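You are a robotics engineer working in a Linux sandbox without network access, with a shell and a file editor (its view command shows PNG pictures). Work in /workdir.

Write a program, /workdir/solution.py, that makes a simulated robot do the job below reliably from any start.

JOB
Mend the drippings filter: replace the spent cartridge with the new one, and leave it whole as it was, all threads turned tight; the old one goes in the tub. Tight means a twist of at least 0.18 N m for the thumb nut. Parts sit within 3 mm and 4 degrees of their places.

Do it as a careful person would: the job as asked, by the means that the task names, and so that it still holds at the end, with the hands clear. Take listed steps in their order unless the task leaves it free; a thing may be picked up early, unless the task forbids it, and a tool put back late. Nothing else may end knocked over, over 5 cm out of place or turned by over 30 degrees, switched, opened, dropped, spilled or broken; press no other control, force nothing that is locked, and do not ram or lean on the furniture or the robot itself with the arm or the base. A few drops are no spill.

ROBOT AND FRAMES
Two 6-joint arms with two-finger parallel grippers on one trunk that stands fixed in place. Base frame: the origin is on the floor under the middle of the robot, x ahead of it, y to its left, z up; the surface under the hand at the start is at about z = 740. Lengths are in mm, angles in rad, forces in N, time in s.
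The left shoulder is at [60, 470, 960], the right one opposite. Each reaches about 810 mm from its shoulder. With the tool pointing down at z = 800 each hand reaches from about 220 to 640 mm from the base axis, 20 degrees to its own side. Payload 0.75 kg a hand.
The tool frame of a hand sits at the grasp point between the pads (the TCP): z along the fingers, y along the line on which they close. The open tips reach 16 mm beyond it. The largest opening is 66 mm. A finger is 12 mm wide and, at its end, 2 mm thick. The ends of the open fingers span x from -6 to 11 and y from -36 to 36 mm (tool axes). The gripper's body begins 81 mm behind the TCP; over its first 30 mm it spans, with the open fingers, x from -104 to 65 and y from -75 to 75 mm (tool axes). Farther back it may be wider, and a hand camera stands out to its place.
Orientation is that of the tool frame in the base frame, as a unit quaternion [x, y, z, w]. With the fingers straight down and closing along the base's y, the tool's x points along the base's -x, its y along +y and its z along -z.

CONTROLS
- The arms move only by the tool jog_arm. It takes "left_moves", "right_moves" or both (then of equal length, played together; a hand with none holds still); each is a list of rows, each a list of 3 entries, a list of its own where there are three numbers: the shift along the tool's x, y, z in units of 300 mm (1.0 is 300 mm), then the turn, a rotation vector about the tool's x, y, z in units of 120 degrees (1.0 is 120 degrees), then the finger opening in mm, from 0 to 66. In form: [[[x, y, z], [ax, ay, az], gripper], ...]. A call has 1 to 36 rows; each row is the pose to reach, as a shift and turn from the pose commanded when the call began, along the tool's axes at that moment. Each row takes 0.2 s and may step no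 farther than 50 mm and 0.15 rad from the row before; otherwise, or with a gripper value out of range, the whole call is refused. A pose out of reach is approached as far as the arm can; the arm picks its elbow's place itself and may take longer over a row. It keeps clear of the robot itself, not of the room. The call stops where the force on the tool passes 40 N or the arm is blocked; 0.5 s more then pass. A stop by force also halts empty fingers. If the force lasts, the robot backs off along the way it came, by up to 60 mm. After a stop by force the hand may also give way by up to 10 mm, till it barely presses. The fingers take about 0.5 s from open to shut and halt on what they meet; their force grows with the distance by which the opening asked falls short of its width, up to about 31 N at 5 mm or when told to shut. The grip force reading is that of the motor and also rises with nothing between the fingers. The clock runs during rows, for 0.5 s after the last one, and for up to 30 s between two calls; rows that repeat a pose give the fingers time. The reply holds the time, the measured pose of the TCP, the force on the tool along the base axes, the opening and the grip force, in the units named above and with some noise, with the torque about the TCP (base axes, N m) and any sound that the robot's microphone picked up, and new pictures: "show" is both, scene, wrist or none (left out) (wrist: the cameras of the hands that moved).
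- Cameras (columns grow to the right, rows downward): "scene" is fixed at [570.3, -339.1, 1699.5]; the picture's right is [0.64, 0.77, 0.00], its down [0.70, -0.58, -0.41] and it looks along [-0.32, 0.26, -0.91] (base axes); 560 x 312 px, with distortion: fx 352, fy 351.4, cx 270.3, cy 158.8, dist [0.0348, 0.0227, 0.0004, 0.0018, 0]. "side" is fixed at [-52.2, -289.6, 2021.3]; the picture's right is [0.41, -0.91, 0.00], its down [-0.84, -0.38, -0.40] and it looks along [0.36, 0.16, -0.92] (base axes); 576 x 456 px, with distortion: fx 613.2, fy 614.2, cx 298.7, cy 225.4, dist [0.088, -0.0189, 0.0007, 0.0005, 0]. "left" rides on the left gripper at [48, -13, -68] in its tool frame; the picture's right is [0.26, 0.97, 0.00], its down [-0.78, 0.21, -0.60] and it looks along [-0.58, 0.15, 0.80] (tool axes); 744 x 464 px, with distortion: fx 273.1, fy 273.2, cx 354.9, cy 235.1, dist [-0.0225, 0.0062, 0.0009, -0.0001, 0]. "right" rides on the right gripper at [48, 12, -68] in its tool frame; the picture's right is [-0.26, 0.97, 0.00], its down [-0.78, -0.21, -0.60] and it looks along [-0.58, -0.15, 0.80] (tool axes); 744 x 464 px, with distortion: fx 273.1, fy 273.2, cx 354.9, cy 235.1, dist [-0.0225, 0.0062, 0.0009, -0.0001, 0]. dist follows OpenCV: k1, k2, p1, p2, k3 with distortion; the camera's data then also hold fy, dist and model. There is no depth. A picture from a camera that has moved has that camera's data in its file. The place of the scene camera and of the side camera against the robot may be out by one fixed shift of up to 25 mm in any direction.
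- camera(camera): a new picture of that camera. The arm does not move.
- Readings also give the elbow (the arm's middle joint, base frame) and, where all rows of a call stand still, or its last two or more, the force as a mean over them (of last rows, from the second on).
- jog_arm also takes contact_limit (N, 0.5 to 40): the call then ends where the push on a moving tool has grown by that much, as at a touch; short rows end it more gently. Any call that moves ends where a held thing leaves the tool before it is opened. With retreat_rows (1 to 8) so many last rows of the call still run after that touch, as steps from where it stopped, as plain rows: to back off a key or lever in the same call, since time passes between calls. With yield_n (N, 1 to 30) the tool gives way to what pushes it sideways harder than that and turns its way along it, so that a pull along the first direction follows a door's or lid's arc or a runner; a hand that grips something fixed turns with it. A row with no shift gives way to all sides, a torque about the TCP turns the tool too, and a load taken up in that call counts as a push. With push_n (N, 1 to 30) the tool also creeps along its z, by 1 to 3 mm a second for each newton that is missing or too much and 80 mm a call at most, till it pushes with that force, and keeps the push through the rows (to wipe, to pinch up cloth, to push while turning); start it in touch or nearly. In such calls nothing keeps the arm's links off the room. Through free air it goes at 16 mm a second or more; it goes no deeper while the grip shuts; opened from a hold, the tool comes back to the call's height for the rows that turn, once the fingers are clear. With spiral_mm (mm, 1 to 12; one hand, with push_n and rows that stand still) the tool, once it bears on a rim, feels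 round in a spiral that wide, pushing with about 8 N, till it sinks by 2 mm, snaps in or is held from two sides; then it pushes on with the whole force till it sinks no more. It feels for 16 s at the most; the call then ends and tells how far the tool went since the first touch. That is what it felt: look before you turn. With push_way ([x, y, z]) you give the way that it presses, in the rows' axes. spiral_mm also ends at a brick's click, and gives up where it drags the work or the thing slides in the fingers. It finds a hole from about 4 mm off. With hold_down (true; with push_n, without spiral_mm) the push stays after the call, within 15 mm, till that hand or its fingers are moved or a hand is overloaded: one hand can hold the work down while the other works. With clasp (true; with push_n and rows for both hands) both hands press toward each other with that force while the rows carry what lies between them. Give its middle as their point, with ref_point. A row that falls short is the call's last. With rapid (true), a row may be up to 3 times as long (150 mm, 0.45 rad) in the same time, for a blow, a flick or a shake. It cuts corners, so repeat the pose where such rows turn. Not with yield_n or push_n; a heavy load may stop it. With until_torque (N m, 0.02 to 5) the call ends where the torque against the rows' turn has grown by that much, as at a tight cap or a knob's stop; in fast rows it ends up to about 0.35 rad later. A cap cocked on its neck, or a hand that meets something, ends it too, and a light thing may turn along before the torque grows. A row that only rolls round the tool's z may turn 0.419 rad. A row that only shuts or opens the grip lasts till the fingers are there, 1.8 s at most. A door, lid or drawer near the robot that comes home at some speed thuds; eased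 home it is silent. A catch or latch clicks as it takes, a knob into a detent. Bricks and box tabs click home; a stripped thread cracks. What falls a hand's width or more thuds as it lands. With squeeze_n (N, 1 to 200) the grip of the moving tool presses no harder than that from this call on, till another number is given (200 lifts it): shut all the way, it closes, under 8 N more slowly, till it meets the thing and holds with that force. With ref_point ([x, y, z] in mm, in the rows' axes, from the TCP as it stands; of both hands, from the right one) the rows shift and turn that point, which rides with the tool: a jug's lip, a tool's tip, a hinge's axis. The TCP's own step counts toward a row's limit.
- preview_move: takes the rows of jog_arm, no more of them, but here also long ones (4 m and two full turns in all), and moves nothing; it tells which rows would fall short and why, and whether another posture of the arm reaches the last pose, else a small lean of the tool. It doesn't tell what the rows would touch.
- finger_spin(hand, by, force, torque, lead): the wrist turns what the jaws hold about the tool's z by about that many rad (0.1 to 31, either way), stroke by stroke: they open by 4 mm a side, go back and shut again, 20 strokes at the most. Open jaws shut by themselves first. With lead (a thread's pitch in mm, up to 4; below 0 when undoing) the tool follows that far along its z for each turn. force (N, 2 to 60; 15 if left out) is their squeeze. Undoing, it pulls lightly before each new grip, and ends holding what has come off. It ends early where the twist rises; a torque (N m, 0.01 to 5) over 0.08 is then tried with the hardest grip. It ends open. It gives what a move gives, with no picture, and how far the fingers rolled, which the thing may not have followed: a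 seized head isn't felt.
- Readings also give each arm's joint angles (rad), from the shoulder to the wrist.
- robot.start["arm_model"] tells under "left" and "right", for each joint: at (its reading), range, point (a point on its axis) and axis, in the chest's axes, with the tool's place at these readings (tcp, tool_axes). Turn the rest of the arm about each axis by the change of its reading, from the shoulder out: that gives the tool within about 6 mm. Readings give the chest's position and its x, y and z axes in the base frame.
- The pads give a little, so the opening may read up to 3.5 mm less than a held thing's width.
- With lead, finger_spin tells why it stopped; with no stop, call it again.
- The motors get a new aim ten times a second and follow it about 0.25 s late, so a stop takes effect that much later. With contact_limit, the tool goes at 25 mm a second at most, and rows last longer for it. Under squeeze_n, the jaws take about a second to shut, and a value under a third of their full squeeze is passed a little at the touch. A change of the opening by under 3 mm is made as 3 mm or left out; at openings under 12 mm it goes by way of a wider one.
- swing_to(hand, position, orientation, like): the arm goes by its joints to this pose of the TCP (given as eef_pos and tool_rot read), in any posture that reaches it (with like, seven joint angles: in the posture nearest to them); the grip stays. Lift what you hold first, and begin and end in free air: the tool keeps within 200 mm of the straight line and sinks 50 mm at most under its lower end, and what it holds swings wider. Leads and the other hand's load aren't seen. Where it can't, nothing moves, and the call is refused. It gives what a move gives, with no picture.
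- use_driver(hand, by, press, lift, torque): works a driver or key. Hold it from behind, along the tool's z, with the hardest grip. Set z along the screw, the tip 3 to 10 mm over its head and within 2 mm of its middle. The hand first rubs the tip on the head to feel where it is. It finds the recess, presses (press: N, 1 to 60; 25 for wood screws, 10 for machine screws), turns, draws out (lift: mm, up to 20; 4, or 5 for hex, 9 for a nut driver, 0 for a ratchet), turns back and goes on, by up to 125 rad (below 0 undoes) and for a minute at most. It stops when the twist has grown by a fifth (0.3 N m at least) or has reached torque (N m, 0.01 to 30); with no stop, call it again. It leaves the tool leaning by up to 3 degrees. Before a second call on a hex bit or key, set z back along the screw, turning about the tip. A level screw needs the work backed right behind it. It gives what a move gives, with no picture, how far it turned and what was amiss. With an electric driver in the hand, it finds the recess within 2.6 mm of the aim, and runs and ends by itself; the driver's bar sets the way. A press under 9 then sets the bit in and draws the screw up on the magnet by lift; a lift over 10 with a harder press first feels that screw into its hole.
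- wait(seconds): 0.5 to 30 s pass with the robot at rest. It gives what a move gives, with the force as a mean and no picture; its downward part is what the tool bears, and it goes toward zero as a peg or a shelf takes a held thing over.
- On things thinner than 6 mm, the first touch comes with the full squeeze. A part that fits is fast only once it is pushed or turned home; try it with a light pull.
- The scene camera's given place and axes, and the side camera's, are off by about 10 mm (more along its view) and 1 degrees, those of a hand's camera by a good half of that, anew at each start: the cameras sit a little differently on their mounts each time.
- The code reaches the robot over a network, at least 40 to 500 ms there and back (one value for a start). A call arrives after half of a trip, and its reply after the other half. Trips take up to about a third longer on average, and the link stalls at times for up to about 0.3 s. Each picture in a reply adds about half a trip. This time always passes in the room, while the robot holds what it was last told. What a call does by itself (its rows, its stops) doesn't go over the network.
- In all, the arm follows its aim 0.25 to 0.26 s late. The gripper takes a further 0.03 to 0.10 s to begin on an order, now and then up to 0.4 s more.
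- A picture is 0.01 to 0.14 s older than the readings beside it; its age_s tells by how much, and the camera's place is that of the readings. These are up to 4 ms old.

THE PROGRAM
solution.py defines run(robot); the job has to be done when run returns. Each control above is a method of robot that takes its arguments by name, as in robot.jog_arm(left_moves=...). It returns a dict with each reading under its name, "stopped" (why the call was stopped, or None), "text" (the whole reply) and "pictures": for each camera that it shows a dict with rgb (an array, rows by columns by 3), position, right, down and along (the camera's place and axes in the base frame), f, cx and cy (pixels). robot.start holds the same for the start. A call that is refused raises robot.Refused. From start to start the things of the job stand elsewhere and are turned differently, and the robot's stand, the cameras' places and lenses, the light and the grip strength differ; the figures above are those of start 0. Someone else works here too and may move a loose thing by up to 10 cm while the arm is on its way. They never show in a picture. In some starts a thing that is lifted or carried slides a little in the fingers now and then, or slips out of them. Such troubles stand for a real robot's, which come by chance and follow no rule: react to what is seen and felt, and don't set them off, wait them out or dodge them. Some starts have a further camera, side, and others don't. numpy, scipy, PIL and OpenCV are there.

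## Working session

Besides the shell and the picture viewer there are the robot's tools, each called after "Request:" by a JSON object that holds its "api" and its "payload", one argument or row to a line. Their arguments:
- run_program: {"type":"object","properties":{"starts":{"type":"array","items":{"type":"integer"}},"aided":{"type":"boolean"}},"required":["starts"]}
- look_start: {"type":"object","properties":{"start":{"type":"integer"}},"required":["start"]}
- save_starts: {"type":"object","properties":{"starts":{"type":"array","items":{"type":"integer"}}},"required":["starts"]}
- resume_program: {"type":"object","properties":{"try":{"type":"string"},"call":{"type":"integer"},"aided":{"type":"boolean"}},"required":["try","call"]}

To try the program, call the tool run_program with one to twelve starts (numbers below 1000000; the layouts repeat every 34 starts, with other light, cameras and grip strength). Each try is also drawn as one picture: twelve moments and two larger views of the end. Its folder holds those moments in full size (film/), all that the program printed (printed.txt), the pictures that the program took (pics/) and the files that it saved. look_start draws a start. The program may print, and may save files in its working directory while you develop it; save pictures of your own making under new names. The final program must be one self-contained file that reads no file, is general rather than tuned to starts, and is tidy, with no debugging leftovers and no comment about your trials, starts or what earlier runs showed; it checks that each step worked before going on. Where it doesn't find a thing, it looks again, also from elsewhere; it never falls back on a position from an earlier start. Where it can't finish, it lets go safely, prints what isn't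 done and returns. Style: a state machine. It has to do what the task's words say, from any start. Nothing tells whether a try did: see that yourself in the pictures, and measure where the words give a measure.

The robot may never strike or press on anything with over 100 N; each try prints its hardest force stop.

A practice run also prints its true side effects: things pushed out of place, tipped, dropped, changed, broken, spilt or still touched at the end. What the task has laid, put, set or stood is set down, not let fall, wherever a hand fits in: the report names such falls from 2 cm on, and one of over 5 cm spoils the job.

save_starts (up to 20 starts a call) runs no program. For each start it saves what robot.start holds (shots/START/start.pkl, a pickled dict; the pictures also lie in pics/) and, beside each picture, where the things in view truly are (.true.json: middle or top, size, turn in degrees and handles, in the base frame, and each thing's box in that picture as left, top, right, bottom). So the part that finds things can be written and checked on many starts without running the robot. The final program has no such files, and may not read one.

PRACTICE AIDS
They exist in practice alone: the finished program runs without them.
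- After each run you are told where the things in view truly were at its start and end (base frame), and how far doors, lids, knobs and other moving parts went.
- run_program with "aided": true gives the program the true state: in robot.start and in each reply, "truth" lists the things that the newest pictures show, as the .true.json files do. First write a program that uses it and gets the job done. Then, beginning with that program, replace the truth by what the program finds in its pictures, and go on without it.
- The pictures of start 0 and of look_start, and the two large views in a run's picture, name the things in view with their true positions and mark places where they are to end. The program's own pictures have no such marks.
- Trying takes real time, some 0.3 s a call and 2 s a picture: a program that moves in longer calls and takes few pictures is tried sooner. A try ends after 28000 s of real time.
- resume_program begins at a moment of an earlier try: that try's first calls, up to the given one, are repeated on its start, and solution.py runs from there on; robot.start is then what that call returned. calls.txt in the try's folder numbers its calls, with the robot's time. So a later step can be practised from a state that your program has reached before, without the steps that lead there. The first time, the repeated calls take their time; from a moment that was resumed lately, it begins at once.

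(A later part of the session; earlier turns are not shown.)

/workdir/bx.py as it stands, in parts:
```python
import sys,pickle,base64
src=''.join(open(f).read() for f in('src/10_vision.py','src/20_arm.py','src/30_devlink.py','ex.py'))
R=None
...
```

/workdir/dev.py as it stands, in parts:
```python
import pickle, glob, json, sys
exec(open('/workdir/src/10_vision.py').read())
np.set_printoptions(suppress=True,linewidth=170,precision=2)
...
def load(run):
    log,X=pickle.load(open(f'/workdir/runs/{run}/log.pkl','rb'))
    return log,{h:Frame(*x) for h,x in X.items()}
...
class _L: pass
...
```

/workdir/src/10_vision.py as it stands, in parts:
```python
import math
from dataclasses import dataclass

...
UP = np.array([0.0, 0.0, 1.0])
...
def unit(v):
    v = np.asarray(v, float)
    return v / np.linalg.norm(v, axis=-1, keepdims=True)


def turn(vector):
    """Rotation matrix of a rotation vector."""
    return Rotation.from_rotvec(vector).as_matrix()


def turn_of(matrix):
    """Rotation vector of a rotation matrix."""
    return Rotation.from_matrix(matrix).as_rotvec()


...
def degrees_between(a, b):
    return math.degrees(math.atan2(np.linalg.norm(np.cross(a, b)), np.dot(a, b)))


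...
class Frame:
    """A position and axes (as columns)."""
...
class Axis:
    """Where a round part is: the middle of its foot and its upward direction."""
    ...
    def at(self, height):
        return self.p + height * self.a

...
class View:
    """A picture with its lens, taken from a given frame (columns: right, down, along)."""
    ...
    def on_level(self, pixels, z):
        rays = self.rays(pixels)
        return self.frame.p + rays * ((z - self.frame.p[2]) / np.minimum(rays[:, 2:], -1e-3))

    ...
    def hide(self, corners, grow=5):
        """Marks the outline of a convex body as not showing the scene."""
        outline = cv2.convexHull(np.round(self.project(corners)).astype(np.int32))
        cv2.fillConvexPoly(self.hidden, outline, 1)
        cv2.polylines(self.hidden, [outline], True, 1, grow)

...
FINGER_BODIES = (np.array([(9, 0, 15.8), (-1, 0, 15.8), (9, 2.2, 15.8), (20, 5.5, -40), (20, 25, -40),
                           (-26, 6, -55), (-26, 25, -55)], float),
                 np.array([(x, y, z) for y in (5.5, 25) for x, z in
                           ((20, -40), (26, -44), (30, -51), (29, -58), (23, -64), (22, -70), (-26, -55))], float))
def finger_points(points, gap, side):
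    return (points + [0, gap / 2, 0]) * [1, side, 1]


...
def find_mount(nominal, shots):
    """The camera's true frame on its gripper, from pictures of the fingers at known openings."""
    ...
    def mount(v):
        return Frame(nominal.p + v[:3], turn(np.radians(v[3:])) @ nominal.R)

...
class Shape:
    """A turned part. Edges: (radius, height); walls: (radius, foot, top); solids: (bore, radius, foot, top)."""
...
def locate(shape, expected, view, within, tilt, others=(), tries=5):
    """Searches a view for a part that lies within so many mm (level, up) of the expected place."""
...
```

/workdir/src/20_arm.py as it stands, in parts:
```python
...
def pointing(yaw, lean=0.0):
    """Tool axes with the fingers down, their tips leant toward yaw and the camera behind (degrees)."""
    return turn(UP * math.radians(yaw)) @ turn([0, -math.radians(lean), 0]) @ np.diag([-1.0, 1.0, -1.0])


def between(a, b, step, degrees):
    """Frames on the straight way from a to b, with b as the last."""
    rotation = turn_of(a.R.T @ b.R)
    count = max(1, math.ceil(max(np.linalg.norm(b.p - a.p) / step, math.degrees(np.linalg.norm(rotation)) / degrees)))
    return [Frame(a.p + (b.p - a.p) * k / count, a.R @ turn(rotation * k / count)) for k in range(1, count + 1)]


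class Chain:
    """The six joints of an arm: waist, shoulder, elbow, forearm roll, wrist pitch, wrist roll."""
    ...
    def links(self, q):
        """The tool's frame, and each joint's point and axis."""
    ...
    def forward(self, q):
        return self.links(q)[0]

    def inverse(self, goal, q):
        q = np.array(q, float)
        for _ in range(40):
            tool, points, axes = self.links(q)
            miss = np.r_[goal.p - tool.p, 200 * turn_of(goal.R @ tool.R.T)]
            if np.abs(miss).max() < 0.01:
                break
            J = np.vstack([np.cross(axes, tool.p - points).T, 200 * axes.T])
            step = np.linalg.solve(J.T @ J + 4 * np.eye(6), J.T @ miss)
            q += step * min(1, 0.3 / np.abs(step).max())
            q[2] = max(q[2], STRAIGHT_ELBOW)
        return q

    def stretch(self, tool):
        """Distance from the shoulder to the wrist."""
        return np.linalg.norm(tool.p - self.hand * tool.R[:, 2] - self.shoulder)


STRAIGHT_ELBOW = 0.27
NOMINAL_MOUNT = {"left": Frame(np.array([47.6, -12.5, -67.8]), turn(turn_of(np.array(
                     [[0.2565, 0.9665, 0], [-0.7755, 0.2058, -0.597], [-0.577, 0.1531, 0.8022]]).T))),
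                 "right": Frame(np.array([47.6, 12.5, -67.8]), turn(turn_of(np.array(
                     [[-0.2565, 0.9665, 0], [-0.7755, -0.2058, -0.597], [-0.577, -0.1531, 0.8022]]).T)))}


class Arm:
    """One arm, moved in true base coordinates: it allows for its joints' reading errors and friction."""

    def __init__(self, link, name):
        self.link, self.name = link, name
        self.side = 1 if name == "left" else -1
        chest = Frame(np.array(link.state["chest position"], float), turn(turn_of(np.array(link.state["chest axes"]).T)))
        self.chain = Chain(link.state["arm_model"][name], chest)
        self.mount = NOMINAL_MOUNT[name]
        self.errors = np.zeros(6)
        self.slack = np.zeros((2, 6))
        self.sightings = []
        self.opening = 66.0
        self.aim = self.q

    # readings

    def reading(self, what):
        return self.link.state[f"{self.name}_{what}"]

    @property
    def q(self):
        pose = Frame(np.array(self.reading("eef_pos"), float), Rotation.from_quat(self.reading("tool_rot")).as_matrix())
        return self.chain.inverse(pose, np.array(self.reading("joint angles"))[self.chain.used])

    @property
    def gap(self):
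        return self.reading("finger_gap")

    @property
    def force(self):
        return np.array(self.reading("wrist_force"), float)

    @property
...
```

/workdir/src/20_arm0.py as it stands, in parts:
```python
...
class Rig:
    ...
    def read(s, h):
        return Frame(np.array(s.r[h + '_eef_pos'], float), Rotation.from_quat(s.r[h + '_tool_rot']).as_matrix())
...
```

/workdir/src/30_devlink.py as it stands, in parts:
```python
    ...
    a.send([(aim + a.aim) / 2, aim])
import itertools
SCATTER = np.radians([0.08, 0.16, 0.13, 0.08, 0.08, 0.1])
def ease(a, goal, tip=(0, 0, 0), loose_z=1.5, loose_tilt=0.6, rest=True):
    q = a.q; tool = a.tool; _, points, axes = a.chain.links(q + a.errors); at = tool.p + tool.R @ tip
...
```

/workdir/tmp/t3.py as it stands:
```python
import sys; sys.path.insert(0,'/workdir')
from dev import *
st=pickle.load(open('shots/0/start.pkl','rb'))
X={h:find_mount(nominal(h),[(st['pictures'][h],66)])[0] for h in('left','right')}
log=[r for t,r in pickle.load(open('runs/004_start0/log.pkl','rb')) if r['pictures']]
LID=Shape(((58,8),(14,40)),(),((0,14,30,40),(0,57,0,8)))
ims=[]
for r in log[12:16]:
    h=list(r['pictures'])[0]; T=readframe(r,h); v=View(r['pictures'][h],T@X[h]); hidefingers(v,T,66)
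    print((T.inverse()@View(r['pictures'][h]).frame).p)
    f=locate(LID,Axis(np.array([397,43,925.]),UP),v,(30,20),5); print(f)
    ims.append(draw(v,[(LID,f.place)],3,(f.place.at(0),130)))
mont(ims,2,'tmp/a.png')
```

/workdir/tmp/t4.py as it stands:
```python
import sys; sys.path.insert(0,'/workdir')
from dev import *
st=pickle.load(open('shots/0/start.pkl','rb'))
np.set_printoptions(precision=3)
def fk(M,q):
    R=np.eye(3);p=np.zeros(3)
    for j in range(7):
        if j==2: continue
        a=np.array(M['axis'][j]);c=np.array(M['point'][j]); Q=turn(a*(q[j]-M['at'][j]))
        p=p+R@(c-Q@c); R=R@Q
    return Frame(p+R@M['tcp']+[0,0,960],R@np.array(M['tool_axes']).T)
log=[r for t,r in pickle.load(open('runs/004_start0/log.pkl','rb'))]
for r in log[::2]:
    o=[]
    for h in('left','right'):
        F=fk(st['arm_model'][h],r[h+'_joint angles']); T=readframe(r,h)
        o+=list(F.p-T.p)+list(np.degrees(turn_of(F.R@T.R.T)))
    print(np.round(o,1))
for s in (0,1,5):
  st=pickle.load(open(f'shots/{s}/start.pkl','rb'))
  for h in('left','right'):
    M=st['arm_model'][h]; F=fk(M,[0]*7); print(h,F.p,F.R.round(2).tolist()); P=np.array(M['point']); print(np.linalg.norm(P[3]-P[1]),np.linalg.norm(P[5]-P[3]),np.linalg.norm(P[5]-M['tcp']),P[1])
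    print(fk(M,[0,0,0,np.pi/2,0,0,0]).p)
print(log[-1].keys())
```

```bash
cd /workdir && python - <<'EOF'
s=open('src/20_arm.py').read()
old=s[s.index("        pose = Frame(np.array(self.reading(\"eef_pos\")"):s.index("    @property\n    def gap")]
new='''        q = np.array(self.reading("joint angles"))[self.chain.used]
        tool, points, axes = self.chain.links(q)
        J = np.vstack([np.cross(axes, tool.p - points).T / 0.1, np.eye(6) / 0.0006])
        return q + np.linalg.lstsq(J, np.r_[(self.reading("eef_pos") - tool.p) / 0.1, np.zeros(6)], rcond=None)[0]

'''
open('src/20_arm.py','w').write(s.replace(old,new))
EOF
python t4.py | cut -c1-200
```

```text
[(np.float64(0.0), np.float64(0.0)), (np.float64(1.46), np.float64(8.34)), (np.float64(3.12), np.float64(3.98)), (np.float64(-0.25), np.float64(0.26)), (np.float64(-0.02), np.float64(0.31)), (np.float
rms [0.13 0.41 0.39 0.18 0.27 0.22] med [0.11 0.32 0.28 0.16 0.23 0.2 ]
   f 0 [ 0.05 -1.24 -0.6  -0.08  0.33 -0.01]
   f 1 [0.15 1.08 0.46 0.01 0.23 0.15]
   sd 0 [0.   0.17 0.13 0.12 0.12 0.09]
   sd 1 [0.02 0.08 0.05 0.04 0.04 0.03]
rms [0.13 0.27 0.37 0.16 0.26 0.21] med [0.11 0.19 0.27 0.14 0.23 0.19]
   f 0 [ 0.03 -0.08 -0.06  0.01 -0.01 -0.04]
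   f 1 [ 0.14  0.51  0.51 -0.02  0.23  0.16]
   f 2 [ 0.   -0.18 -0.09 -0.81 -0.51  0.  ]
   f 3 [ 0.    0.09 -0.02  0.45 -0.08  0.  ]
   sd 0 [0.   0.13 0.13 0.11 0.11 0.09]
   sd 1 [0.02 0.05 0.05 0.04 0.04 0.04]
rms [0.13 0.27 0.37 0.15 0.26 0.2 ] med [0.11 0.19 0.27 0.13 0.22 0.18]
   f 0 [ 0.03 -0.11 -0.06  0.01 -0.05 -0.03]
   f 1 [ 0.13  0.49  0.45 -0.04  0.2   0.12]
   f 2 [ 0.   -0.18 -0.09 -0.69 -0.47  0.  ]
   f 3 [ 0.    0.09 -0.02  0.38 -0.02  0.  ]
   f 4 [0.05 0.09 0.13 0.16 0.06 0.14]
   f 5 [ 0.01  0.06  0.    0.03  0.08 -0.01]
   sd 0 [0.   0.15 0.13 0.09 0.11 0.09]
   sd 1 [0.02 0.05 0.05 0.04 0.04 0.04]
[[ 0.81 -0.06 10.5  -0.9  -0.77  0.04]
 [ 0.04  1.21 10.46  1.15 -0.41  0.08]
 [ 0.67  0.1  -2.09  0.71 -1.03 -0.08]
 [ 0.38  1.   10.21  1.04 -0.64  0.03]
 [-0.31 -0.27 11.8  -1.14 -0.75  0.  ]
 [ 0.16  0.29  7.64  0.59 -0.84 -0.03]
 [-0.69  0.01 10.11 -0.86 -0.58 -0.17]
 [ 0.61  0.6   9.19  1.   -0.51 -0.04]
 [-0.49  0.55 13.17 -1.18 -0.9  -0.2 ]
 [ 1.    0.8   8.32  0.69 -0.87 -0.03]
 [ 1.14 -0.54 -2.12  0.54 -0.85  0.05]
 [ 0.98  0.66  8.8   0.81 -0.98 -0.16]]
0 ['-0.03±0.14', '0.02±0.12', '0.01±0.11', '-0.01±0.13', '-0.02±0.09', '0.01±0.12', '0.04±0.18']
1 ['-0.10±0.39', '0.04±0.18', '0.01±0.21', '-0.01±0.20', '-0.08±0.44', '-0.20±0.49', '0.04±0.22']
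2 ['-0.06±0.32', '-0.00±0.29', '-0.01±0.29', '-0.01±0.35', '-0.00±0.37', '-0.04±0.46', '0.09±0.42']
3 ['0.00±0.15', '-0.01±0.15', '0.05±0.17', '0.04±0.22', '-0.00±0.14', '-0.00±0.15']
4 ['0.03±0.22', '-0.03±0.18', '0.01±0.24', '-0.01±0.25', '0.02±0.31', '-0.05±0.25', '0.04±0.26']
5 ['-0.01±0.20', '0.01±0.20', '0.00±0.20', '-0.01±0.23', '-0.05±0.26', '0.01±0.16', '0.01±0.17']
0  0.13(121)  0.00( 78)  0.03( 66)  0.15(136)  0.11(190)  0.03( 97)
1  0.00(100)  0.15( 97)  0.18( 86)  0.11( 68)  0.29(210)  0.15(284)
2  0.46( 58)  0.28( 79)  0.22(236)  0.16( 44)  0.31(116)  0.18(366)
3 -0.03(129)  0.28( 15) -0.04( 40)  0.10(216)  0.24( 54) -0.14( 27)
4  0.08( 59)  0.28( 97)  0.17(185) -0.01( 51)  0.31(150)  0.09(336)
5  0.24(164)  0.05( 89) -0.12( 83) -0.01(136)  0.14(190)  0.18(102)
0 [[271.6, 102.4, 1073.3], [0.0, 1.0, 0.004, -0.003], [265.7, -116.9, 1073.2], [-0.001, 1.0, -0.005, -0.003]]
1 [[319.5, 726.0, 1063.2], [-0.001, 1.0, -0.011, -0.013], [263.9, -120.2, 1074.1], [-0.001, 1.0, -0.004, -0.003]]
5 [[280.2, 76.2, 1093.9], [0.001, 1.0, 0.005, -0.003], [357.0, -218.1, 1073.6], [-0.001, 1.0, -0.003, -0.004]]
12 [[260.5, 128.8, 1117.4], [0.0, 1.0, 0.004, -0.003], [281.4, -69.0, 1072.4], [-0.002, 1.0, -0.005, -0.003]]
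26 [[275.8, 91.7, 1072.9], [0.0, 1.0, 0.006, -0.003], [356.3, -219.4, 1073.8], [-0.001, 1.0, -0.004, -0.004]]
33 [[365.5, 669.2, 1061.9], [-0.001, 1.0, -0.01, -0.016], [314.6, -163.3, 1101.6], [-0.001, 1.0, -0.004, -0.003]]
```

```bash
cd /workdir && cat mont.py; python - <<'EOF'
import cv2,numpy as np
ims=[cv2.resize(cv2.imread(f'shots/{n}/pics/000_scene.png'),(330,186)) for n in range(34)]
for n,i in enumerate(ims): cv2.putText(i,str(n),(3,16),0,0.6,(0,0,255),2)
ims+= [ims[0]*0]*2
cv2.imwrite('tmp/m.png',np.vstack([np.hstack(ims[r*6:r*6+6]) for r in range(6)]))
EOF
ls runs/005_start5/pics | head -40; ls shots/3/pics
```

```text
import sys, cv2, numpy as np
def mont(imgs, cols, out, w=None, labels=None):
    ims=[]
    for i,im in enumerate(imgs):
        if isinstance(im,str): im=cv2.imread(im)
        if w: im=cv2.resize(im,(w,int(im.shape[0]*w/im.shape[1])),interpolation=cv2.INTER_AREA if w<im.shape[1] else cv2.INTER_CUBIC)
        im=im.copy()
        if labels: cv2.putText(im,str(labels[i]),(4,16),0,0.55,(0,255,255),2)
        ims.append(im)
    H=max(i.shape[0] for i in ims); W=max(i.shape[1] for i in ims)
    rows=(len(ims)+cols-1)//cols
    M=np.zeros((rows*H,cols*W,3),np.uint8)
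    for i,im in enumerate(ims):
        M[i//cols*H:i//cols*H+im.shape[0], i%cols*W:i%cols*W+im.shape[1]]=im
    cv2.imwrite(out,M)
if __name__=='__main__':
    import os
    out,cols,w=sys.argv[1],int(sys.argv[2]),int(sys.argv[3])
    mont(sys.argv[4:],cols,out,w or None,[os.path.basename(f)[:-4] for f in sys.argv[4:]])
000_left.json
000_left.png
000_right.json
000_right.png
000_scene.json
000_scene.png
000_side.json
000_side.png
007_left.json
007_left.png
009_left.json
009_left.png
012_left.json
012_left.png
014_left.json
014_left.png
020_right.json
020_right.png
023_right.json
023_right.png
025_right.json
025_right.png
027_right.json
027_right.png
000_left.json
000_left.png
000_left.true.json
000_right.json
000_right.png
000_right.true.json
000_scene.json
000_scene.png
000_scene.true.json
000_side.json
000_side.png
000_side.true.json
```

View /workdir/tmp/m.png

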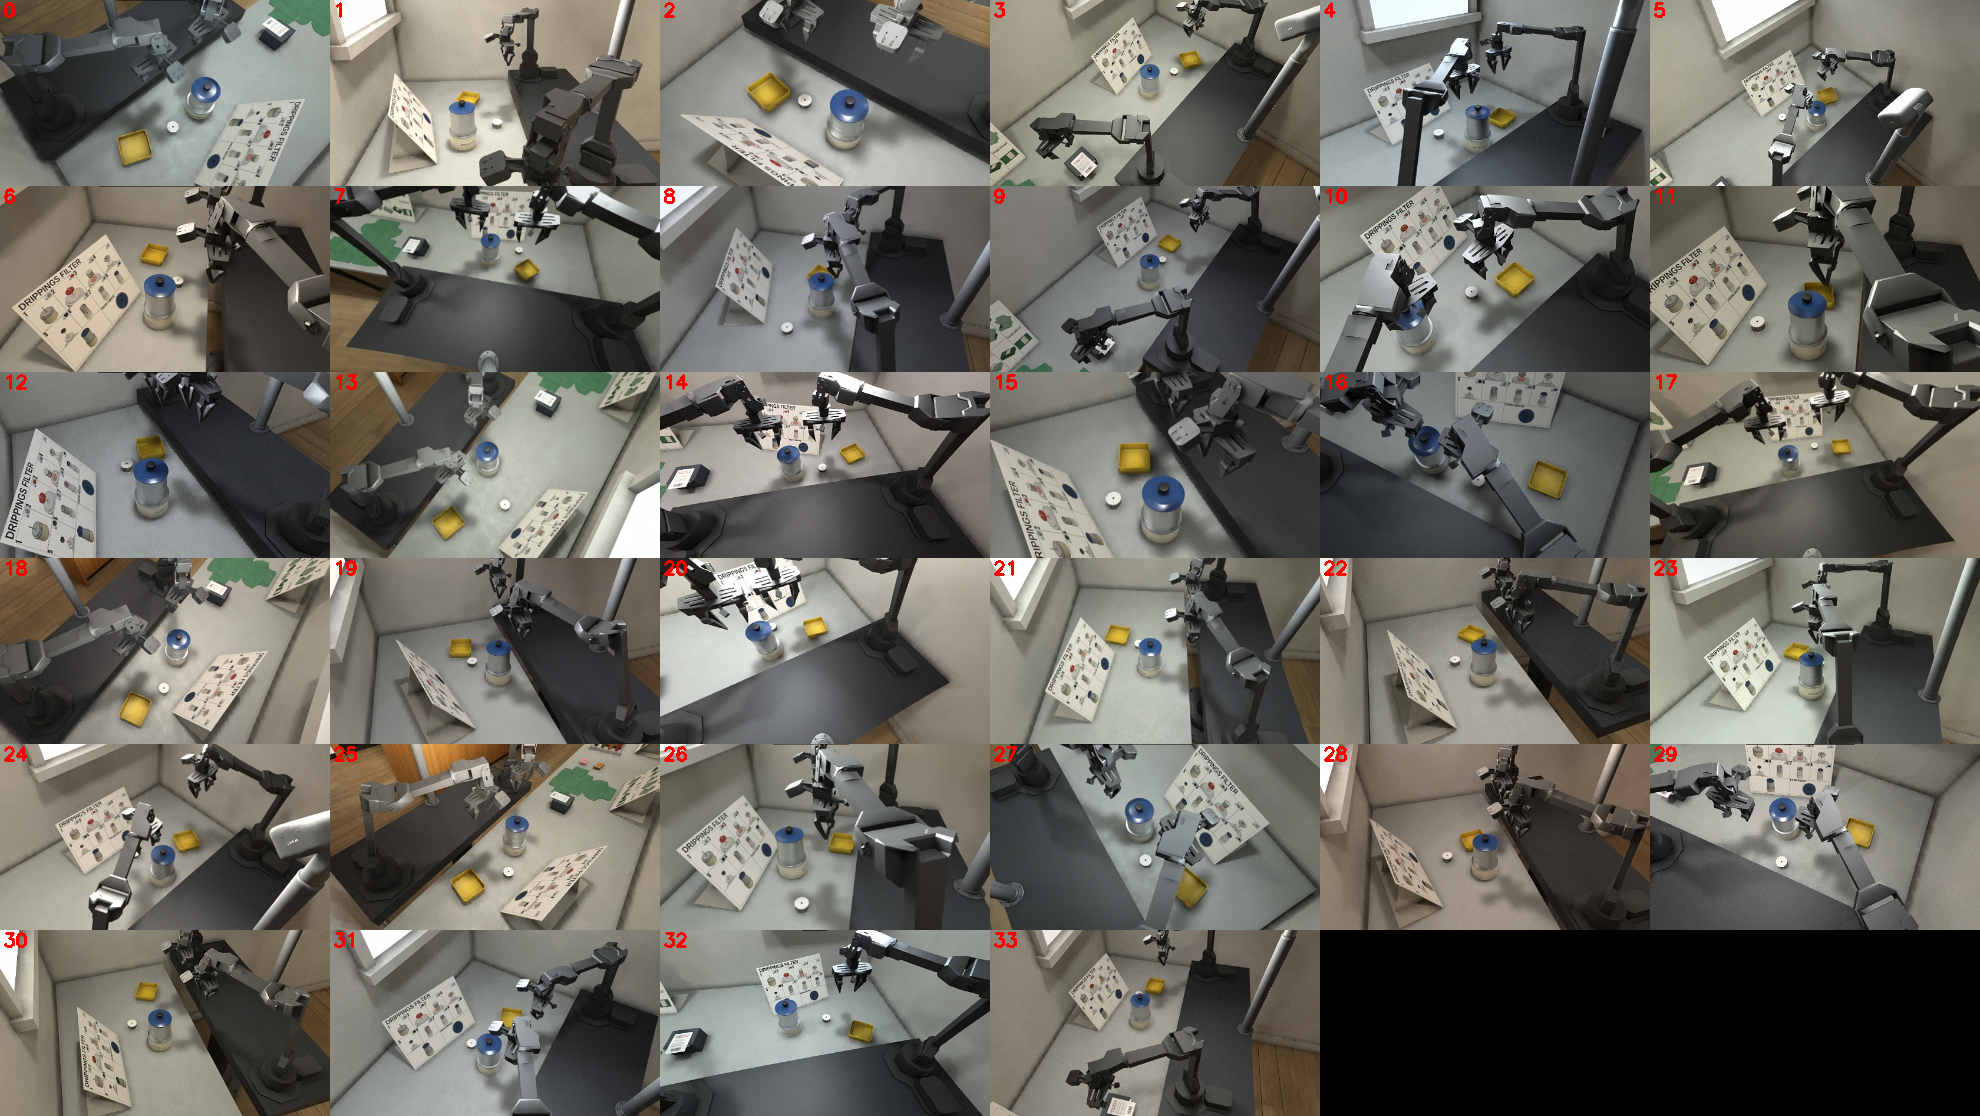

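```bash
cd /workdir && cp src/20_arm.py tmp/20_arm_old.py && mv src/20_arm0.py tmp/ && mv src/30_devlink.py tmp/30_devlink_old.py && python - <<'EOF'
s=open('src/20_arm.py').read()
head=s[:s.index('STRAIGHT_ELBOW = 0.27')]
new='''STRAIGHT_ELBOW = 0.27
JOINT_STEP = np.array([0.08, 0.06, 0.08, 0.12, 0.12, 0.14])
JOINT_STILL = np.radians([0.03, 0.06, 0.06, 0.1, 0.08, 0.15])
JOINT_SCATTER = np.radians([0.13, 0.25, 0.35, 0.15, 0.25, 0.2])
JOINT_GIVE = np.radians([0.3, 0.19, 0.25, 1.2, 1.0, 5.0])
NOMINAL_MOUNT = {"left": Frame(np.array([47.6, -12.5, -67.8]), turn(turn_of(np.array(
                     [[0.2565, 0.9665, 0], [-0.7755, 0.2058, -0.597], [-0.577, 0.1531, 0.8022]]).T))),
                 "right": Frame(np.array([47.6, 12.5, -67.8]), turn(turn_of(np.array(
                     [[-0.2565, 0.9665, 0], [-0.7755, -0.2058, -0.597], [-0.577, -0.1531, 0.8022]]).T)))}


class Link:
    """The robot and its newest readings."""

    def __init__(self, robot):
        self.robot, self.state = robot, dict(robot.start)

    def call(self, control, **arguments):
        reply = getattr(self.robot, control)(**arguments)
        self.state.update(reply)
        return reply


class Arm:
    """One arm, moved in true base coordinates: it allows for its joints' reading errors, sag and friction."""

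    def __init__(self, link, name):
        self.link, self.name = link, name
        self.side = 1 if name == "left" else -1
        axes = turn(turn_of(np.array(link.state["chest axes"]).T))
        self.chain = Chain(link.state["arm_model"][name], Frame(np.array(link.state["chest position"], float), axes))
        self.mount = NOMINAL_MOUNT[name]
        self.errors = np.zeros(6)
        self.opening = 66.0
        self.friction = np.zeros((2, 6))
        self.doubt = np.diag(np.r_[np.zeros(6), [0.002] * 6, [0.001] * 6] ** 2)
        self.find_aim()

    # readings

    def reading(self, what):
        return self.link.state[f"{self.name}_{what}"]

    @property
    def q(self):
        """The joints' readings, sharpened by the finer reading of the tool's position."""
        q = np.array(self.reading("joint angles"))[self.chain.used]
        J = np.vstack([self.chain.jacobian(q)[:3] / 0.1, np.eye(6) / 0.0006])
        miss = np.r_[(self.reading("eef_pos") - self.chain.forward(q).p) / 0.1, np.zeros(6)]
        return q + np.linalg.lstsq(J, miss, rcond=None)[0]

    @property
    def gap(self):
        return self.reading("finger_gap")

    @property
    def tool(self):
        return self.true_tool(self.q, self.errors)

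    def true_tool(self, q, errors):
        return self.chain.forward(q + errors + self.bend(q))

    def joints_for(self, tool, seed):
        q = self.chain.inverse(tool, seed + self.errors)
        return q - self.errors - self.bend(q)

    def bend(self, q):
        """How far the hand's weight bends the wrist beyond its readings."""
        return self.chain.weight(q) * [0, 0, 0, 0.017, 0.017, 0]

    def azimuth(self, point):
        return math.degrees(math.atan2(*(point - self.chain.shoulder)[1::-1]))

    # seeing

    def picture(self):
        return self.send([self.aim], show="wrist")["pictures"][self.name]

    def view_of(self, picture):
        tool = self.tool
        view = View(picture, tool @ self.mount)
        for side in (-1, 1):
            for body in FINGER_BODIES:
                view.hide(finger_points(body, self.gap, side) @ tool.R.T + tool.p)
        return view

    def look(self):
        return self.view_of(self.picture())

    def facing(self, point, yaw, lean, far):
        """The tool frame from which the camera sees a point between the fingers, far mm off."""
        R = pointing(yaw, lean)
        return Frame(point - unit(R @ [-48, 0, 85]) * far - R @ self.mount.p, R)

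    # the aim: the joint angles that the motors have been told, which the robot doesn't report

    def dead_band(self, q):
        """How far each joint's aim leads it when it turns down, and when it turns up."""
        weight = self.chain.weight(q)
        middle = -weight * np.radians([0, 0.19, 0.105, 0.8, 0.5, 0]) + self.friction[0]
        half = np.radians([0.14, 0.51 + 0.09 * abs(weight[1]), 0.44, 0.05, 0.22, 0.16]) + self.friction[1]
        return np.array([middle - half, middle + half])

    def lead(self, q, way):
        low, high = self.dead_band(q)
        return (low + high) / 2 + way * (high - low) / 2

    def find_aim(self):
        """Guesses the aim anew, after the robot has set it by itself."""
        q = self.q
        self.aim = q + self.lead(q, 0)
        spread = self.chain.jacobian(q, self.chain.shoulder) * (self.lead(q, 1) - self.lead(q, 0) + 0.003)
        self.doubt[:6], self.doubt[:, :6] = 0, 0
        self.doubt[:6, :6] = spread @ spread.T

    def learn_aim(self, way):
        """A Kalman step on the aim and the dead bands, from where the joints that turned came to rest."""
        q, moved = self.q, way != 0
        to_joints = np.linalg.inv(self.chain.jacobian(self.aim, self.chain.shoulder))
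        H = np.hstack([-to_joints, np.eye(6), np.diag(way)])[moved]
        self.doubt += np.diag(np.r_[[0.05] * 3, [1e-4] * 3, [3e-4] * 6, [1e-4] * 6] ** 2)
        spread = H @ self.doubt @ H.T + np.diag(JOINT_SCATTER[moved] ** 2)
        limit = 2.5 * np.sqrt(np.diag(spread))
        gain = self.doubt @ H.T @ np.linalg.inv(spread)
        change = gain @ np.clip((self.aim - q - self.lead(q, way))[moved], -limit, limit)
        self.doubt -= gain @ H @ self.doubt
        self.aim = self.aim + to_joints @ change[:6]
        self.friction += change[6:].reshape(2, 6)

    # moving

    def jog(self, steps, **options):
        rows = [[(step.p / 300).tolist(), (turned / math.radians(120)).tolist(), float(self.opening)]
                for step, turned in steps]
        return self.link.call("jog_arm", **{f"{self.name}_moves": rows}, **options)

    def send(self, aims, **options):
        """Takes the joints' aims through a list of values."""
        start, frames = self.chain.forward(self.aim), []
        for aim in aims:
            frames += between(frames[-1] if frames else start, self.chain.forward(aim), 48, 8.3)
        steps = [start.inverse() @ frame for frame in frames]
        turns = [turn_of(step.R) for step in steps]
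        if len(aims) > 1 and (len(frames) > 36 or np.linalg.norm(turns, axis=1).max() > 2.8):
            reply = self.send(aims[:len(aims) // 2], **options)
            return reply if reply["stopped"] else self.send(aims[len(aims) // 2:], **options)
        reply = self.jog(zip(steps, turns), **options)
        self.aim = np.array(aims[-1])
        if reply["stopped"] or "push_n" in options:
            self.find_aim()
        return reply

    def follow(self, frames, free=True):
        """Takes the tool through frames, with each joint's aim leading it across its dead band."""
        q = last = first = self.q
        lead, way, aims = self.aim - q, np.zeros(6), []
        for frame in frames:
            q = self.joints_for(frame, q)
            moved = np.abs(q - last) > JOINT_STILL
            way = np.where(moved, np.sign(q - last), way)
            last = np.where(moved, q, last)
            aims.append(last + np.where(way == 0, lead, self.lead(q, way)))
            aims[-1][2] = max(aims[-1][2], STRAIGHT_ELBOW)
        reply = self.send(aims)
        if free and not reply["stopped"]:
            self.learn_aim(way * (np.abs(self.q - first) > 0.004))
        return reply

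    def go(self, *goals, step=35.0, free=True):
        """Straight from frame to frame, gently at both ends; False if the robot stopped on the way."""
        fine, effort, q = [], [], self.q
        for goal in goals:
            fine += between(fine[-1] if fine else self.tool, goal, step / 4, 1.7)
        for frame in fine:
            last, q = q, self.joints_for(frame, q)
            effort.append(max(1 / 4, np.abs((q - last) / JOINT_STEP).max()))
        effort = np.cumsum(effort)
        count = math.ceil(effort[-1]) + (effort[-1] > 1)
        speed = np.minimum(1, np.minimum(np.arange(count) + 1, count - np.arange(count)) / 2)
        picks = np.searchsorted(effort, np.cumsum(speed) / speed.sum() * effort[-1] - 1e-9)
        return not self.follow([fine[k] for k in picks], free)["stopped"]

    def miss(self, goal, tip):
        """From a point that rides with the tool to where it would be with the tool at a goal."""
        tool = self.tool
        return goal.p + goal.R @ tip - tool.p - tool.R @ tip

    def nudge(self, goal, tip, loose_z=1.5):
        """A small move by the few joints that serve best, as each joint that turns adds its scatter."""
        q, tool = self.q, self.tool
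        weight = 1 / np.r_[0.3, 0.3, loose_z, np.radians([0.6, 0.6, 3])]
        J = self.chain.jacobian(q + self.errors, tool.p + tool.R @ tip) * weight[:, None]
        want = np.r_[self.miss(goal, tip), turn_of(goal.R @ tool.R.T)] * weight
        choices = []
        for moving in itertools.product((0, 1), repeat=6):
            step = np.linalg.lstsq(J * moving, want, rcond=None)[0] * moving
            choices.append((np.sum((J @ step - want) ** 2) + np.sum((0.5 * J * JOINT_SCATTER * moving) ** 2), step))
        step = min(choices[1:], key=lambda choice: choice[0])[1]
        aim = q + step + self.lead(q, np.sign(step))
        aim[2] = max(aim[2], STRAIGHT_ELBOW)
        if not self.send([aim])["stopped"]:
            self.learn_aim(np.sign(step) * (np.abs(self.q - q) > 0.002))

    def settle(self, goal, within, tip=np.zeros(3), height=1.5, tries=6):
        """Nudges the tool till a point on it is within so many mm of its goal, level and in height."""
        for attempt in range(tries + 1):
            off = self.miss(goal, tip)
            leans = degrees_between(self.tool.R[:, 2], goal.R[:, 2])
            if math.hypot(*off[:2]) < within and abs(off[2]) < height and leans < 0.6 + 0.6 * within:
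                return True
            if attempt < tries:
                self.nudge(goal, tip, 0.3 * height / within)
        return False

    def press(self, q, newtons):
        """Holds the joints about q and bears down on what the tool touches."""
        torque = self.chain.jacobian(q)[2] * -newtons / 1000
        aim = q + JOINT_GIVE * torque + self.lead(q, np.sign(torque) * (np.abs(torque) > 0.3))
        aim[5] = self.aim[5]
        return self.send([(aim + self.aim) / 2, aim])

    def relax(self):
        """Takes all strain out of the joints, so that nothing springs when the fingers open."""
        q = self.q
        return self.send([q + self.lead(q, 0)])

    def roll(self, to, step=0.41, **options):
        """Turns the last joint alone to an angle."""
        by = to - self.aim[5]
        count = max(1, math.ceil(abs(by) / step))
        about = np.sign(self.chain.links(self.aim)[2][5] @ self.chain.forward(self.aim).R[:, 2]) * UP
        still = Frame(np.zeros(3), np.eye(3))
        reply = self.jog([(still, about * by * k / count) for k in range(1, count + 1)], **options)
        self.aim = np.r_[self.aim[:5], to]
        if reply["stopped"]:
            self.find_aim()
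        return reply

    def grip(self, opening, squeeze=200):
        self.opening = opening
        self.send([self.aim] * 2, squeeze_n=squeeze)
        return self.gap
'''
head=head.replace('''    def inverse(self, goal, q):''','''    def jacobian(self, q, point=None):
        """Shift of a point that rides with the tool (the TCP if left out) and the tool's turn, per joint."""
        tool, points, axes = self.links(q)
        return np.vstack([np.cross(axes, (tool.p if point is None else point) - points).T, axes.T])

    def weight(self, q):
        """Torque of the links' weight on each joint."""
        tool, points, axes = self.links(q)
        masses = ((2, points[1:3].mean(0), 0.8), (3, points[[2, 4]].mean(0), 0.7), (5, tool.p - 120 * tool.R[:, 2], 0.9))
        return sum(-9.81e-3 * mass * np.cross(axes, middle - points)[:, 2] * (np.arange(6) < carriers)
                   for carriers, middle, mass in masses)

    def inverse(self, goal, q):''')
open('src/20_arm.py','w').write(head+new)
s=open('src/10_vision.py').read()
open('src/10_vision.py','w').write(s.replace('import math\n','import itertools\nimport math\n'))
EOF
python - <<'EOF'
exec(open('/workdir/dev.py').read())
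st=pickle.load(open('/workdir/shots/0/start.pkl','rb')); l=_L(); l.state=st; a=Arm(l,'left'); ch=a.chain
print(ch.range.T)
for e in (0,0.1,0.197,0.27,0.35,0.45,0.55):
    q=a.q.copy(); q[2]=e; print(e, ch.stretch(ch.forward(q)))
print(np.degrees(a.dead_band(a.q)), ch.weight(a.q))
import json
zs=set()
for n in range(34):
    for f in glob.glob(f'/workdir/shots/{n}/pics/*.true.json'):
        for t in json.load(open(f))['things']:
            if t['name'] in('new cartridge','tub'): zs.add(t['foot_top_z'][0])
print(zs)
EOF
```

```text
[[-3.05 -1.82  0.03 -3.05 -1.83 -3.05]
 [ 3.05  1.22  3.11  3.05  2.2   3.05]]
0 602.9247704299456
0.1 605.1302542053182
0.197 605.8246099904619
0.27 605.4076184076536
0.35 604.0246102042499
0.45 600.9375138699555
0.55 596.3485350514584
[[-0.14 -2.24 -0.82 -0.05 -0.22 -0.16]
 [ 0.14 -0.11  0.06  0.05  0.22  0.16]] [ 0.    6.17  3.65 -0.   -0.01  0.  ]
{740.0}
```

```bash
cd /workdir && cat > src/90_dev.py <<'EOF'


# ---- dev wrapper
import pickle, time, sys, types, base64, zlib, traceback
class Spy:
    def __init__(s, robot):
        s.robot = robot; s.start = robot.start; s.log = []; s.txt = []; s.job = None; s.snaps = {}; s.fits = []
    def say(s, *a): s.txt.append(' '.join(str(np.round(x, 2)) if isinstance(x, (np.ndarray, float)) else str(x) for x in a))
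    def __getattr__(s, name):
        def call(**kw):
            r = getattr(s.robot, name)(**kw)
            h = kw.get('hand') or ('left' if 'left_moves' in kw else 'right' if 'right_moves' in kw else None)
            arms = {a.name: (a.errors.copy(), a.mount.p, a.mount.R, a.friction.copy(), a.opening, a.aim.copy(), kw) for a in s.job.arms} if s.job else {}
            s.log.append((name, h, {**r, 'pictures': r.get('pictures') or {}}, arms))
            if h and s.job:
                s.job.link.state.update(r)
                a = [a for a in s.job.arms if a.name == h][0]; T = a.tool
                s.say(len(s.log), h[0], ' '.join(str(len(v)) if 'moves' in k else f'{k}={v}' for k, v in kw.items()), 't', r['time_s'], np.round(T.p, 1), np.round(np.degrees(T.R[:2, 2]), 1), 'F', np.round(r[h + '_wrist_force']).astype(int), 'Tz', r[h + '_ft_torque'][2], 'gap', r[h + '_finger_gap'], r['stopped'] or '', ' '.join(l for l in r['text'].split('\n') if not l.startswith(('left_', 'right_', 'chest', 'time', 'left joints', 'right joints'))))
            return r
        return call
    def truth(s, *names):
        for r in s.log[::-1]:
            if r[2]['pictures']:
                for t in r[2].get('truth', []):
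                    if 'centre' in t and any(n in t['name'] for n in names): s.say('    truth', t['name'], t['centre'], 'yaw', t.get('yaw'), 'tilt', t.get('tilt'), t.get('foot_top_z'))
                return
    def dump(s):
        pickle.dump((s.log, s.start['arm_model']), open('log2.pkl', 'wb')); pickle.dump(s.snaps, open('snaps.pkl', 'wb')); pickle.dump(s.fits, open('fits.pkl', 'wb'))
        open('log.txt', 'w').write('\n'.join(s.txt) + '\n')
EOF
cat > ex.py <<'EOF'
LID=Shape(((58,1.5),(13.7,31.5),(14.7,20.4)),((14.3,21,31),),((0,14,21,31),(0,57.8,0,1.5),(0,35,0,6)))
WHOLE=LID+Shape(((63,-113.5),(55,-112.7)),(),((0,54.3,-113,0),(0,62,-193,-114)))
def blue_spots(view, z):
    rgb = cv2.GaussianBlur(view.rgb.astype(np.float32), (0, 0), 1.5) + 6
    blue = np.log(rgb[..., 2] / rgb[..., 0]); blue -= np.median(blue[rgb.sum(2) > np.median(rgb.sum(2))])
    count, labels, stats, middles = cv2.connectedComponentsWithStats(((blue > 0.45) & (view.hidden == 0)).astype(np.uint8))
    return [view.on_level(middles[k], z)[0] for k in np.argsort(-stats[:, 4]) if k and stats[k, 4] > 150][:3]
def run(robot):
    g = Spy(robot); J = types.SimpleNamespace(link=Link(g)); J.arms = [Arm(J.link, h) for h in ('left', 'right')]; g.job = J
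    try:
        rest = {a: Frame(np.array([240, a.side * 380, 1090.]), pointing(-a.side * 15)) for a in J.arms}
        for a in J.arms: a.go(rest[a])
        fits = []
        for a in J.arms:
            a.go(Frame(np.array([270, a.side * 290, 1090.]), pointing(-a.side * 25)))
            shots = []
            for o in (44, 66):
                a.grip(o); shots.append((a.picture(), a.gap))
            a.mount, q = find_mount(NOMINAL_MOUNT[a.name], shots[::-1]); g.say('mount', a.mount.p, q)
            v = a.view_of(shots[1][0])
            for p in blue_spots(v, 940):
                f = locate(WHOLE, Axis(p - 7 * UP, UP), v, (35, 25), 5); fits.append(f); g.say('cand', p, f.place.p, f.share, f.count)
            g.truth('lid')
            a.go(rest[a])
        lid = Axis(max(fits, key=lambda f: f.share * min(1, f.count / 100)).place.p, UP)
        for a in J.arms:
            here = lid
            for dy, lean, far in ((0, 28, 240), (40, 15, 200), (0, 0, 160), (-40, 15, 200)):
                while a.chain.stretch(G := a.facing(here.at(10), a.azimuth(here.p) + dy, lean, far)) > 585:
                    far += 10; lean = min(lean + 2, 25)
                    if far > 420: break
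                if far > 420: continue
                a.go(G); f = locate(WHOLE, here, a.look(), (40, 25), 5); g.say('lid', far, f.place.p, np.degrees(f.place.a[:2]), f.share, f.count)
                if f.share > 0.4: here = Axis(f.place.p, UP)
            a.go(rest[a])
    finally: g.dump()
EOF
cat src/10_vision.py src/20_arm.py src/90_dev.py ex.py > solution.py
```

```text
(no output)
```

Request:
{"api": "run_program", "payload": {
  "starts": [29,22,1],
  "aided": true
}}

```text
start 29: the program ran to its end; ended at 67 s after 32 calls; force stops 0; side effects: none; picture: runs/021_start29/film.png
truly, at the start (base frame, mm): drippings crock middle [410.0, 28.0, 816.0], turned -160.0 degrees; new cartridge middle [240.0, -30.0, 757.0], turned 137.0 degrees; hopper sleeve middle [410.0, 28.0, 875.0], turned -160.0 degrees; strainer basket middle [410.0, 28.0, 918.0], turned -160.0 degrees; filter lid middle [410.0, 28.0, 945.0], turned -160.0 degrees; scrap top [523.0, -302.0, 744.0], turned -86.0 degrees; tub middle [523.0, -302.0, 760.0], turned -86.0 degrees
truly, at the end (base frame, mm): drippings crock middle [410.0, 28.0, 816.0], turned -160.0 degrees; new cartridge middle [240.0, -30.0, 757.0], turned 137.0 degrees; hopper sleeve middle [410.0, 28.0, 875.0], turned -160.0 degrees; strainer basket middle [410.0, 28.0, 918.0], turned -160.0 degrees; filter lid middle [410.0, 28.0, 945.0], turned -160.0 degrees; scrap top [523.0, -302.0, 744.0], turned -86.0 degrees; kit label middle [347.0, 650.0, 815.0], turned -90.0 degrees; label feeder middle [373.0, 650.0, 777.0], turned -90.0 degrees; tub middle [523.0, -302.0, 760.0], turned -86.0 degrees

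start 22: the program ran to its end; ended at 61 s after 28 calls; force stops 0; side effects: none; picture: runs/021_start22/film.png
truly, at the start (base frame, mm): drippings crock middle [448.0, 128.0, 816.0], turned -100.0 degrees; new cartridge middle [551.0, -18.0, 757.0], turned 78.0 degrees; hopper sleeve middle [448.0, 128.0, 875.0], turned -100.0 degrees; strainer basket middle [448.0, 128.0, 918.0], turned -100.0 degrees; filter lid middle [448.0, 128.0, 945.0], turned -100.0 degrees; scrap top [388.0, -220.0, 744.0], turned -56.0 degrees; tub middle [388.0, -220.0, 760.0], turned -56.0 degrees
truly, at the end (base frame, mm): drippings crock middle [448.0, 128.0, 816.0], turned -100.0 degrees; new cartridge middle [551.0, -18.0, 757.0], turned 78.0 degrees; hopper sleeve middle [448.0, 128.0, 875.0], turned -100.0 degrees; strainer basket middle [448.0, 128.0, 918.0], turned -100.0 degrees; filter lid middle [448.0, 128.0, 945.0], turned -100.0 degrees; scrap top [388.0, -220.0, 744.0], turned -56.0 degrees; tub middle [388.0, -220.0, 760.0], turned -56.0 degrees; kit label middle [447.0, 650.0, 815.0], turned -90.0 degrees

start 1: the program ran to its end; ended at 63 s after 28 calls; force stops 0; side effects: none; picture: runs/021_start1/film.png
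truly, at the start (base frame, mm): drippings crock middle [489.0, 89.0, 816.0], turned -152.0 degrees; new cartridge middle [317.0, -32.0, 757.0], turned -129.0 degrees; hopper sleeve middle [489.0, 89.0, 875.0], turned -152.0 degrees; strainer basket middle [489.0, 89.0, 918.0], turned -152.0 degrees; filter lid middle [489.0, 89.0, 945.0], turned -152.0 degrees; scrap top [467.0, -313.0, 744.0], turned -110.0 degrees; kit label middle [397.0, 600.0, 815.0], turned -90.0 degrees; green box right inner wall middle [354.0, 758.0, 741.0], turned to 0.0 degrees (shut 90.0, open 0.0); label feeder middle [423.0, 600.0, 777.0], turned -90.0 degrees; green box right wall top middle [354.0, 793.0, 741.0], turned to 0.0 degrees (shut 90.0, open 0.0); green box right outer wall middle [354.0, 829.0, 741.0], turned to 0.0 degrees (shut 90.0, open 0.0); green box right front ear middle [256.0, 835.0, 741.0], turned to -0.0 degrees (shut 90.0, open 0.0); green box right back ear middle [452.0, 835.0, 741.0], turned to 0.0 degrees (shut 90.0, open 0.0); green box middle [354.0, 970.0, 741.0], turned -90.0 degrees; green box front wall middle [255.0, 970.0, 741.0], turned to 0.0 degrees (shut 90.0, open 0.0); green box right lid wing middle [552.0, 849.0, 741.0], turned to 0.0 degrees (shut 90.0, open 0.0)
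truly, at the end (base frame, mm): drippings crock middle [489.0, 89.0, 816.0], turned -152.0 degrees; new cartridge middle [317.0, -32.0, 757.0], turned -129.0 degrees; hopper sleeve middle [489.0, 89.0, 875.0], turned -152.0 degrees; strainer basket middle [489.0, 89.0, 918.0], turned -152.0 degrees; filter lid middle [489.0, 89.0, 945.0], turned -152.0 degrees; scrap top [467.0, -313.0, 744.0], turned -110.0 degrees; tub middle [467.0, -313.0, 760.0], turned -110.0 degrees
truly, parts that move: green box right inner wall turns from 90 (shut) to 0 (open) degrees: 0 at the start, 0 to 0 on the way, 0 at the end; green box right wall top turns from 90 (shut) to 0 (open) degrees: 0 at the start, 0 to 0 on the way, 0 at the end; green box right outer wall turns from 90 (shut) to 0 (open) degrees: 0 at the start, 0 to 0 on the way, 0 at the end; green box right front ear turns from 90 (shut) to 0 (open) degrees: -0 at the start, -0 to -0 on the way, -0 at the end; green box right back ear turns from 90 (shut) to 0 (open) degrees: 0 at the start, 0 to 0 on the way, 0 at the end; green box front wall turns from 90 (shut) to 0 (open) degrees: 0 at the start, 0 to 0 on the way, 0 at the end; green box right lid wing turns from 90 (shut) to 0 (open) degrees: 0 at the start, 0 to 0 on the way, 0 at the end
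```

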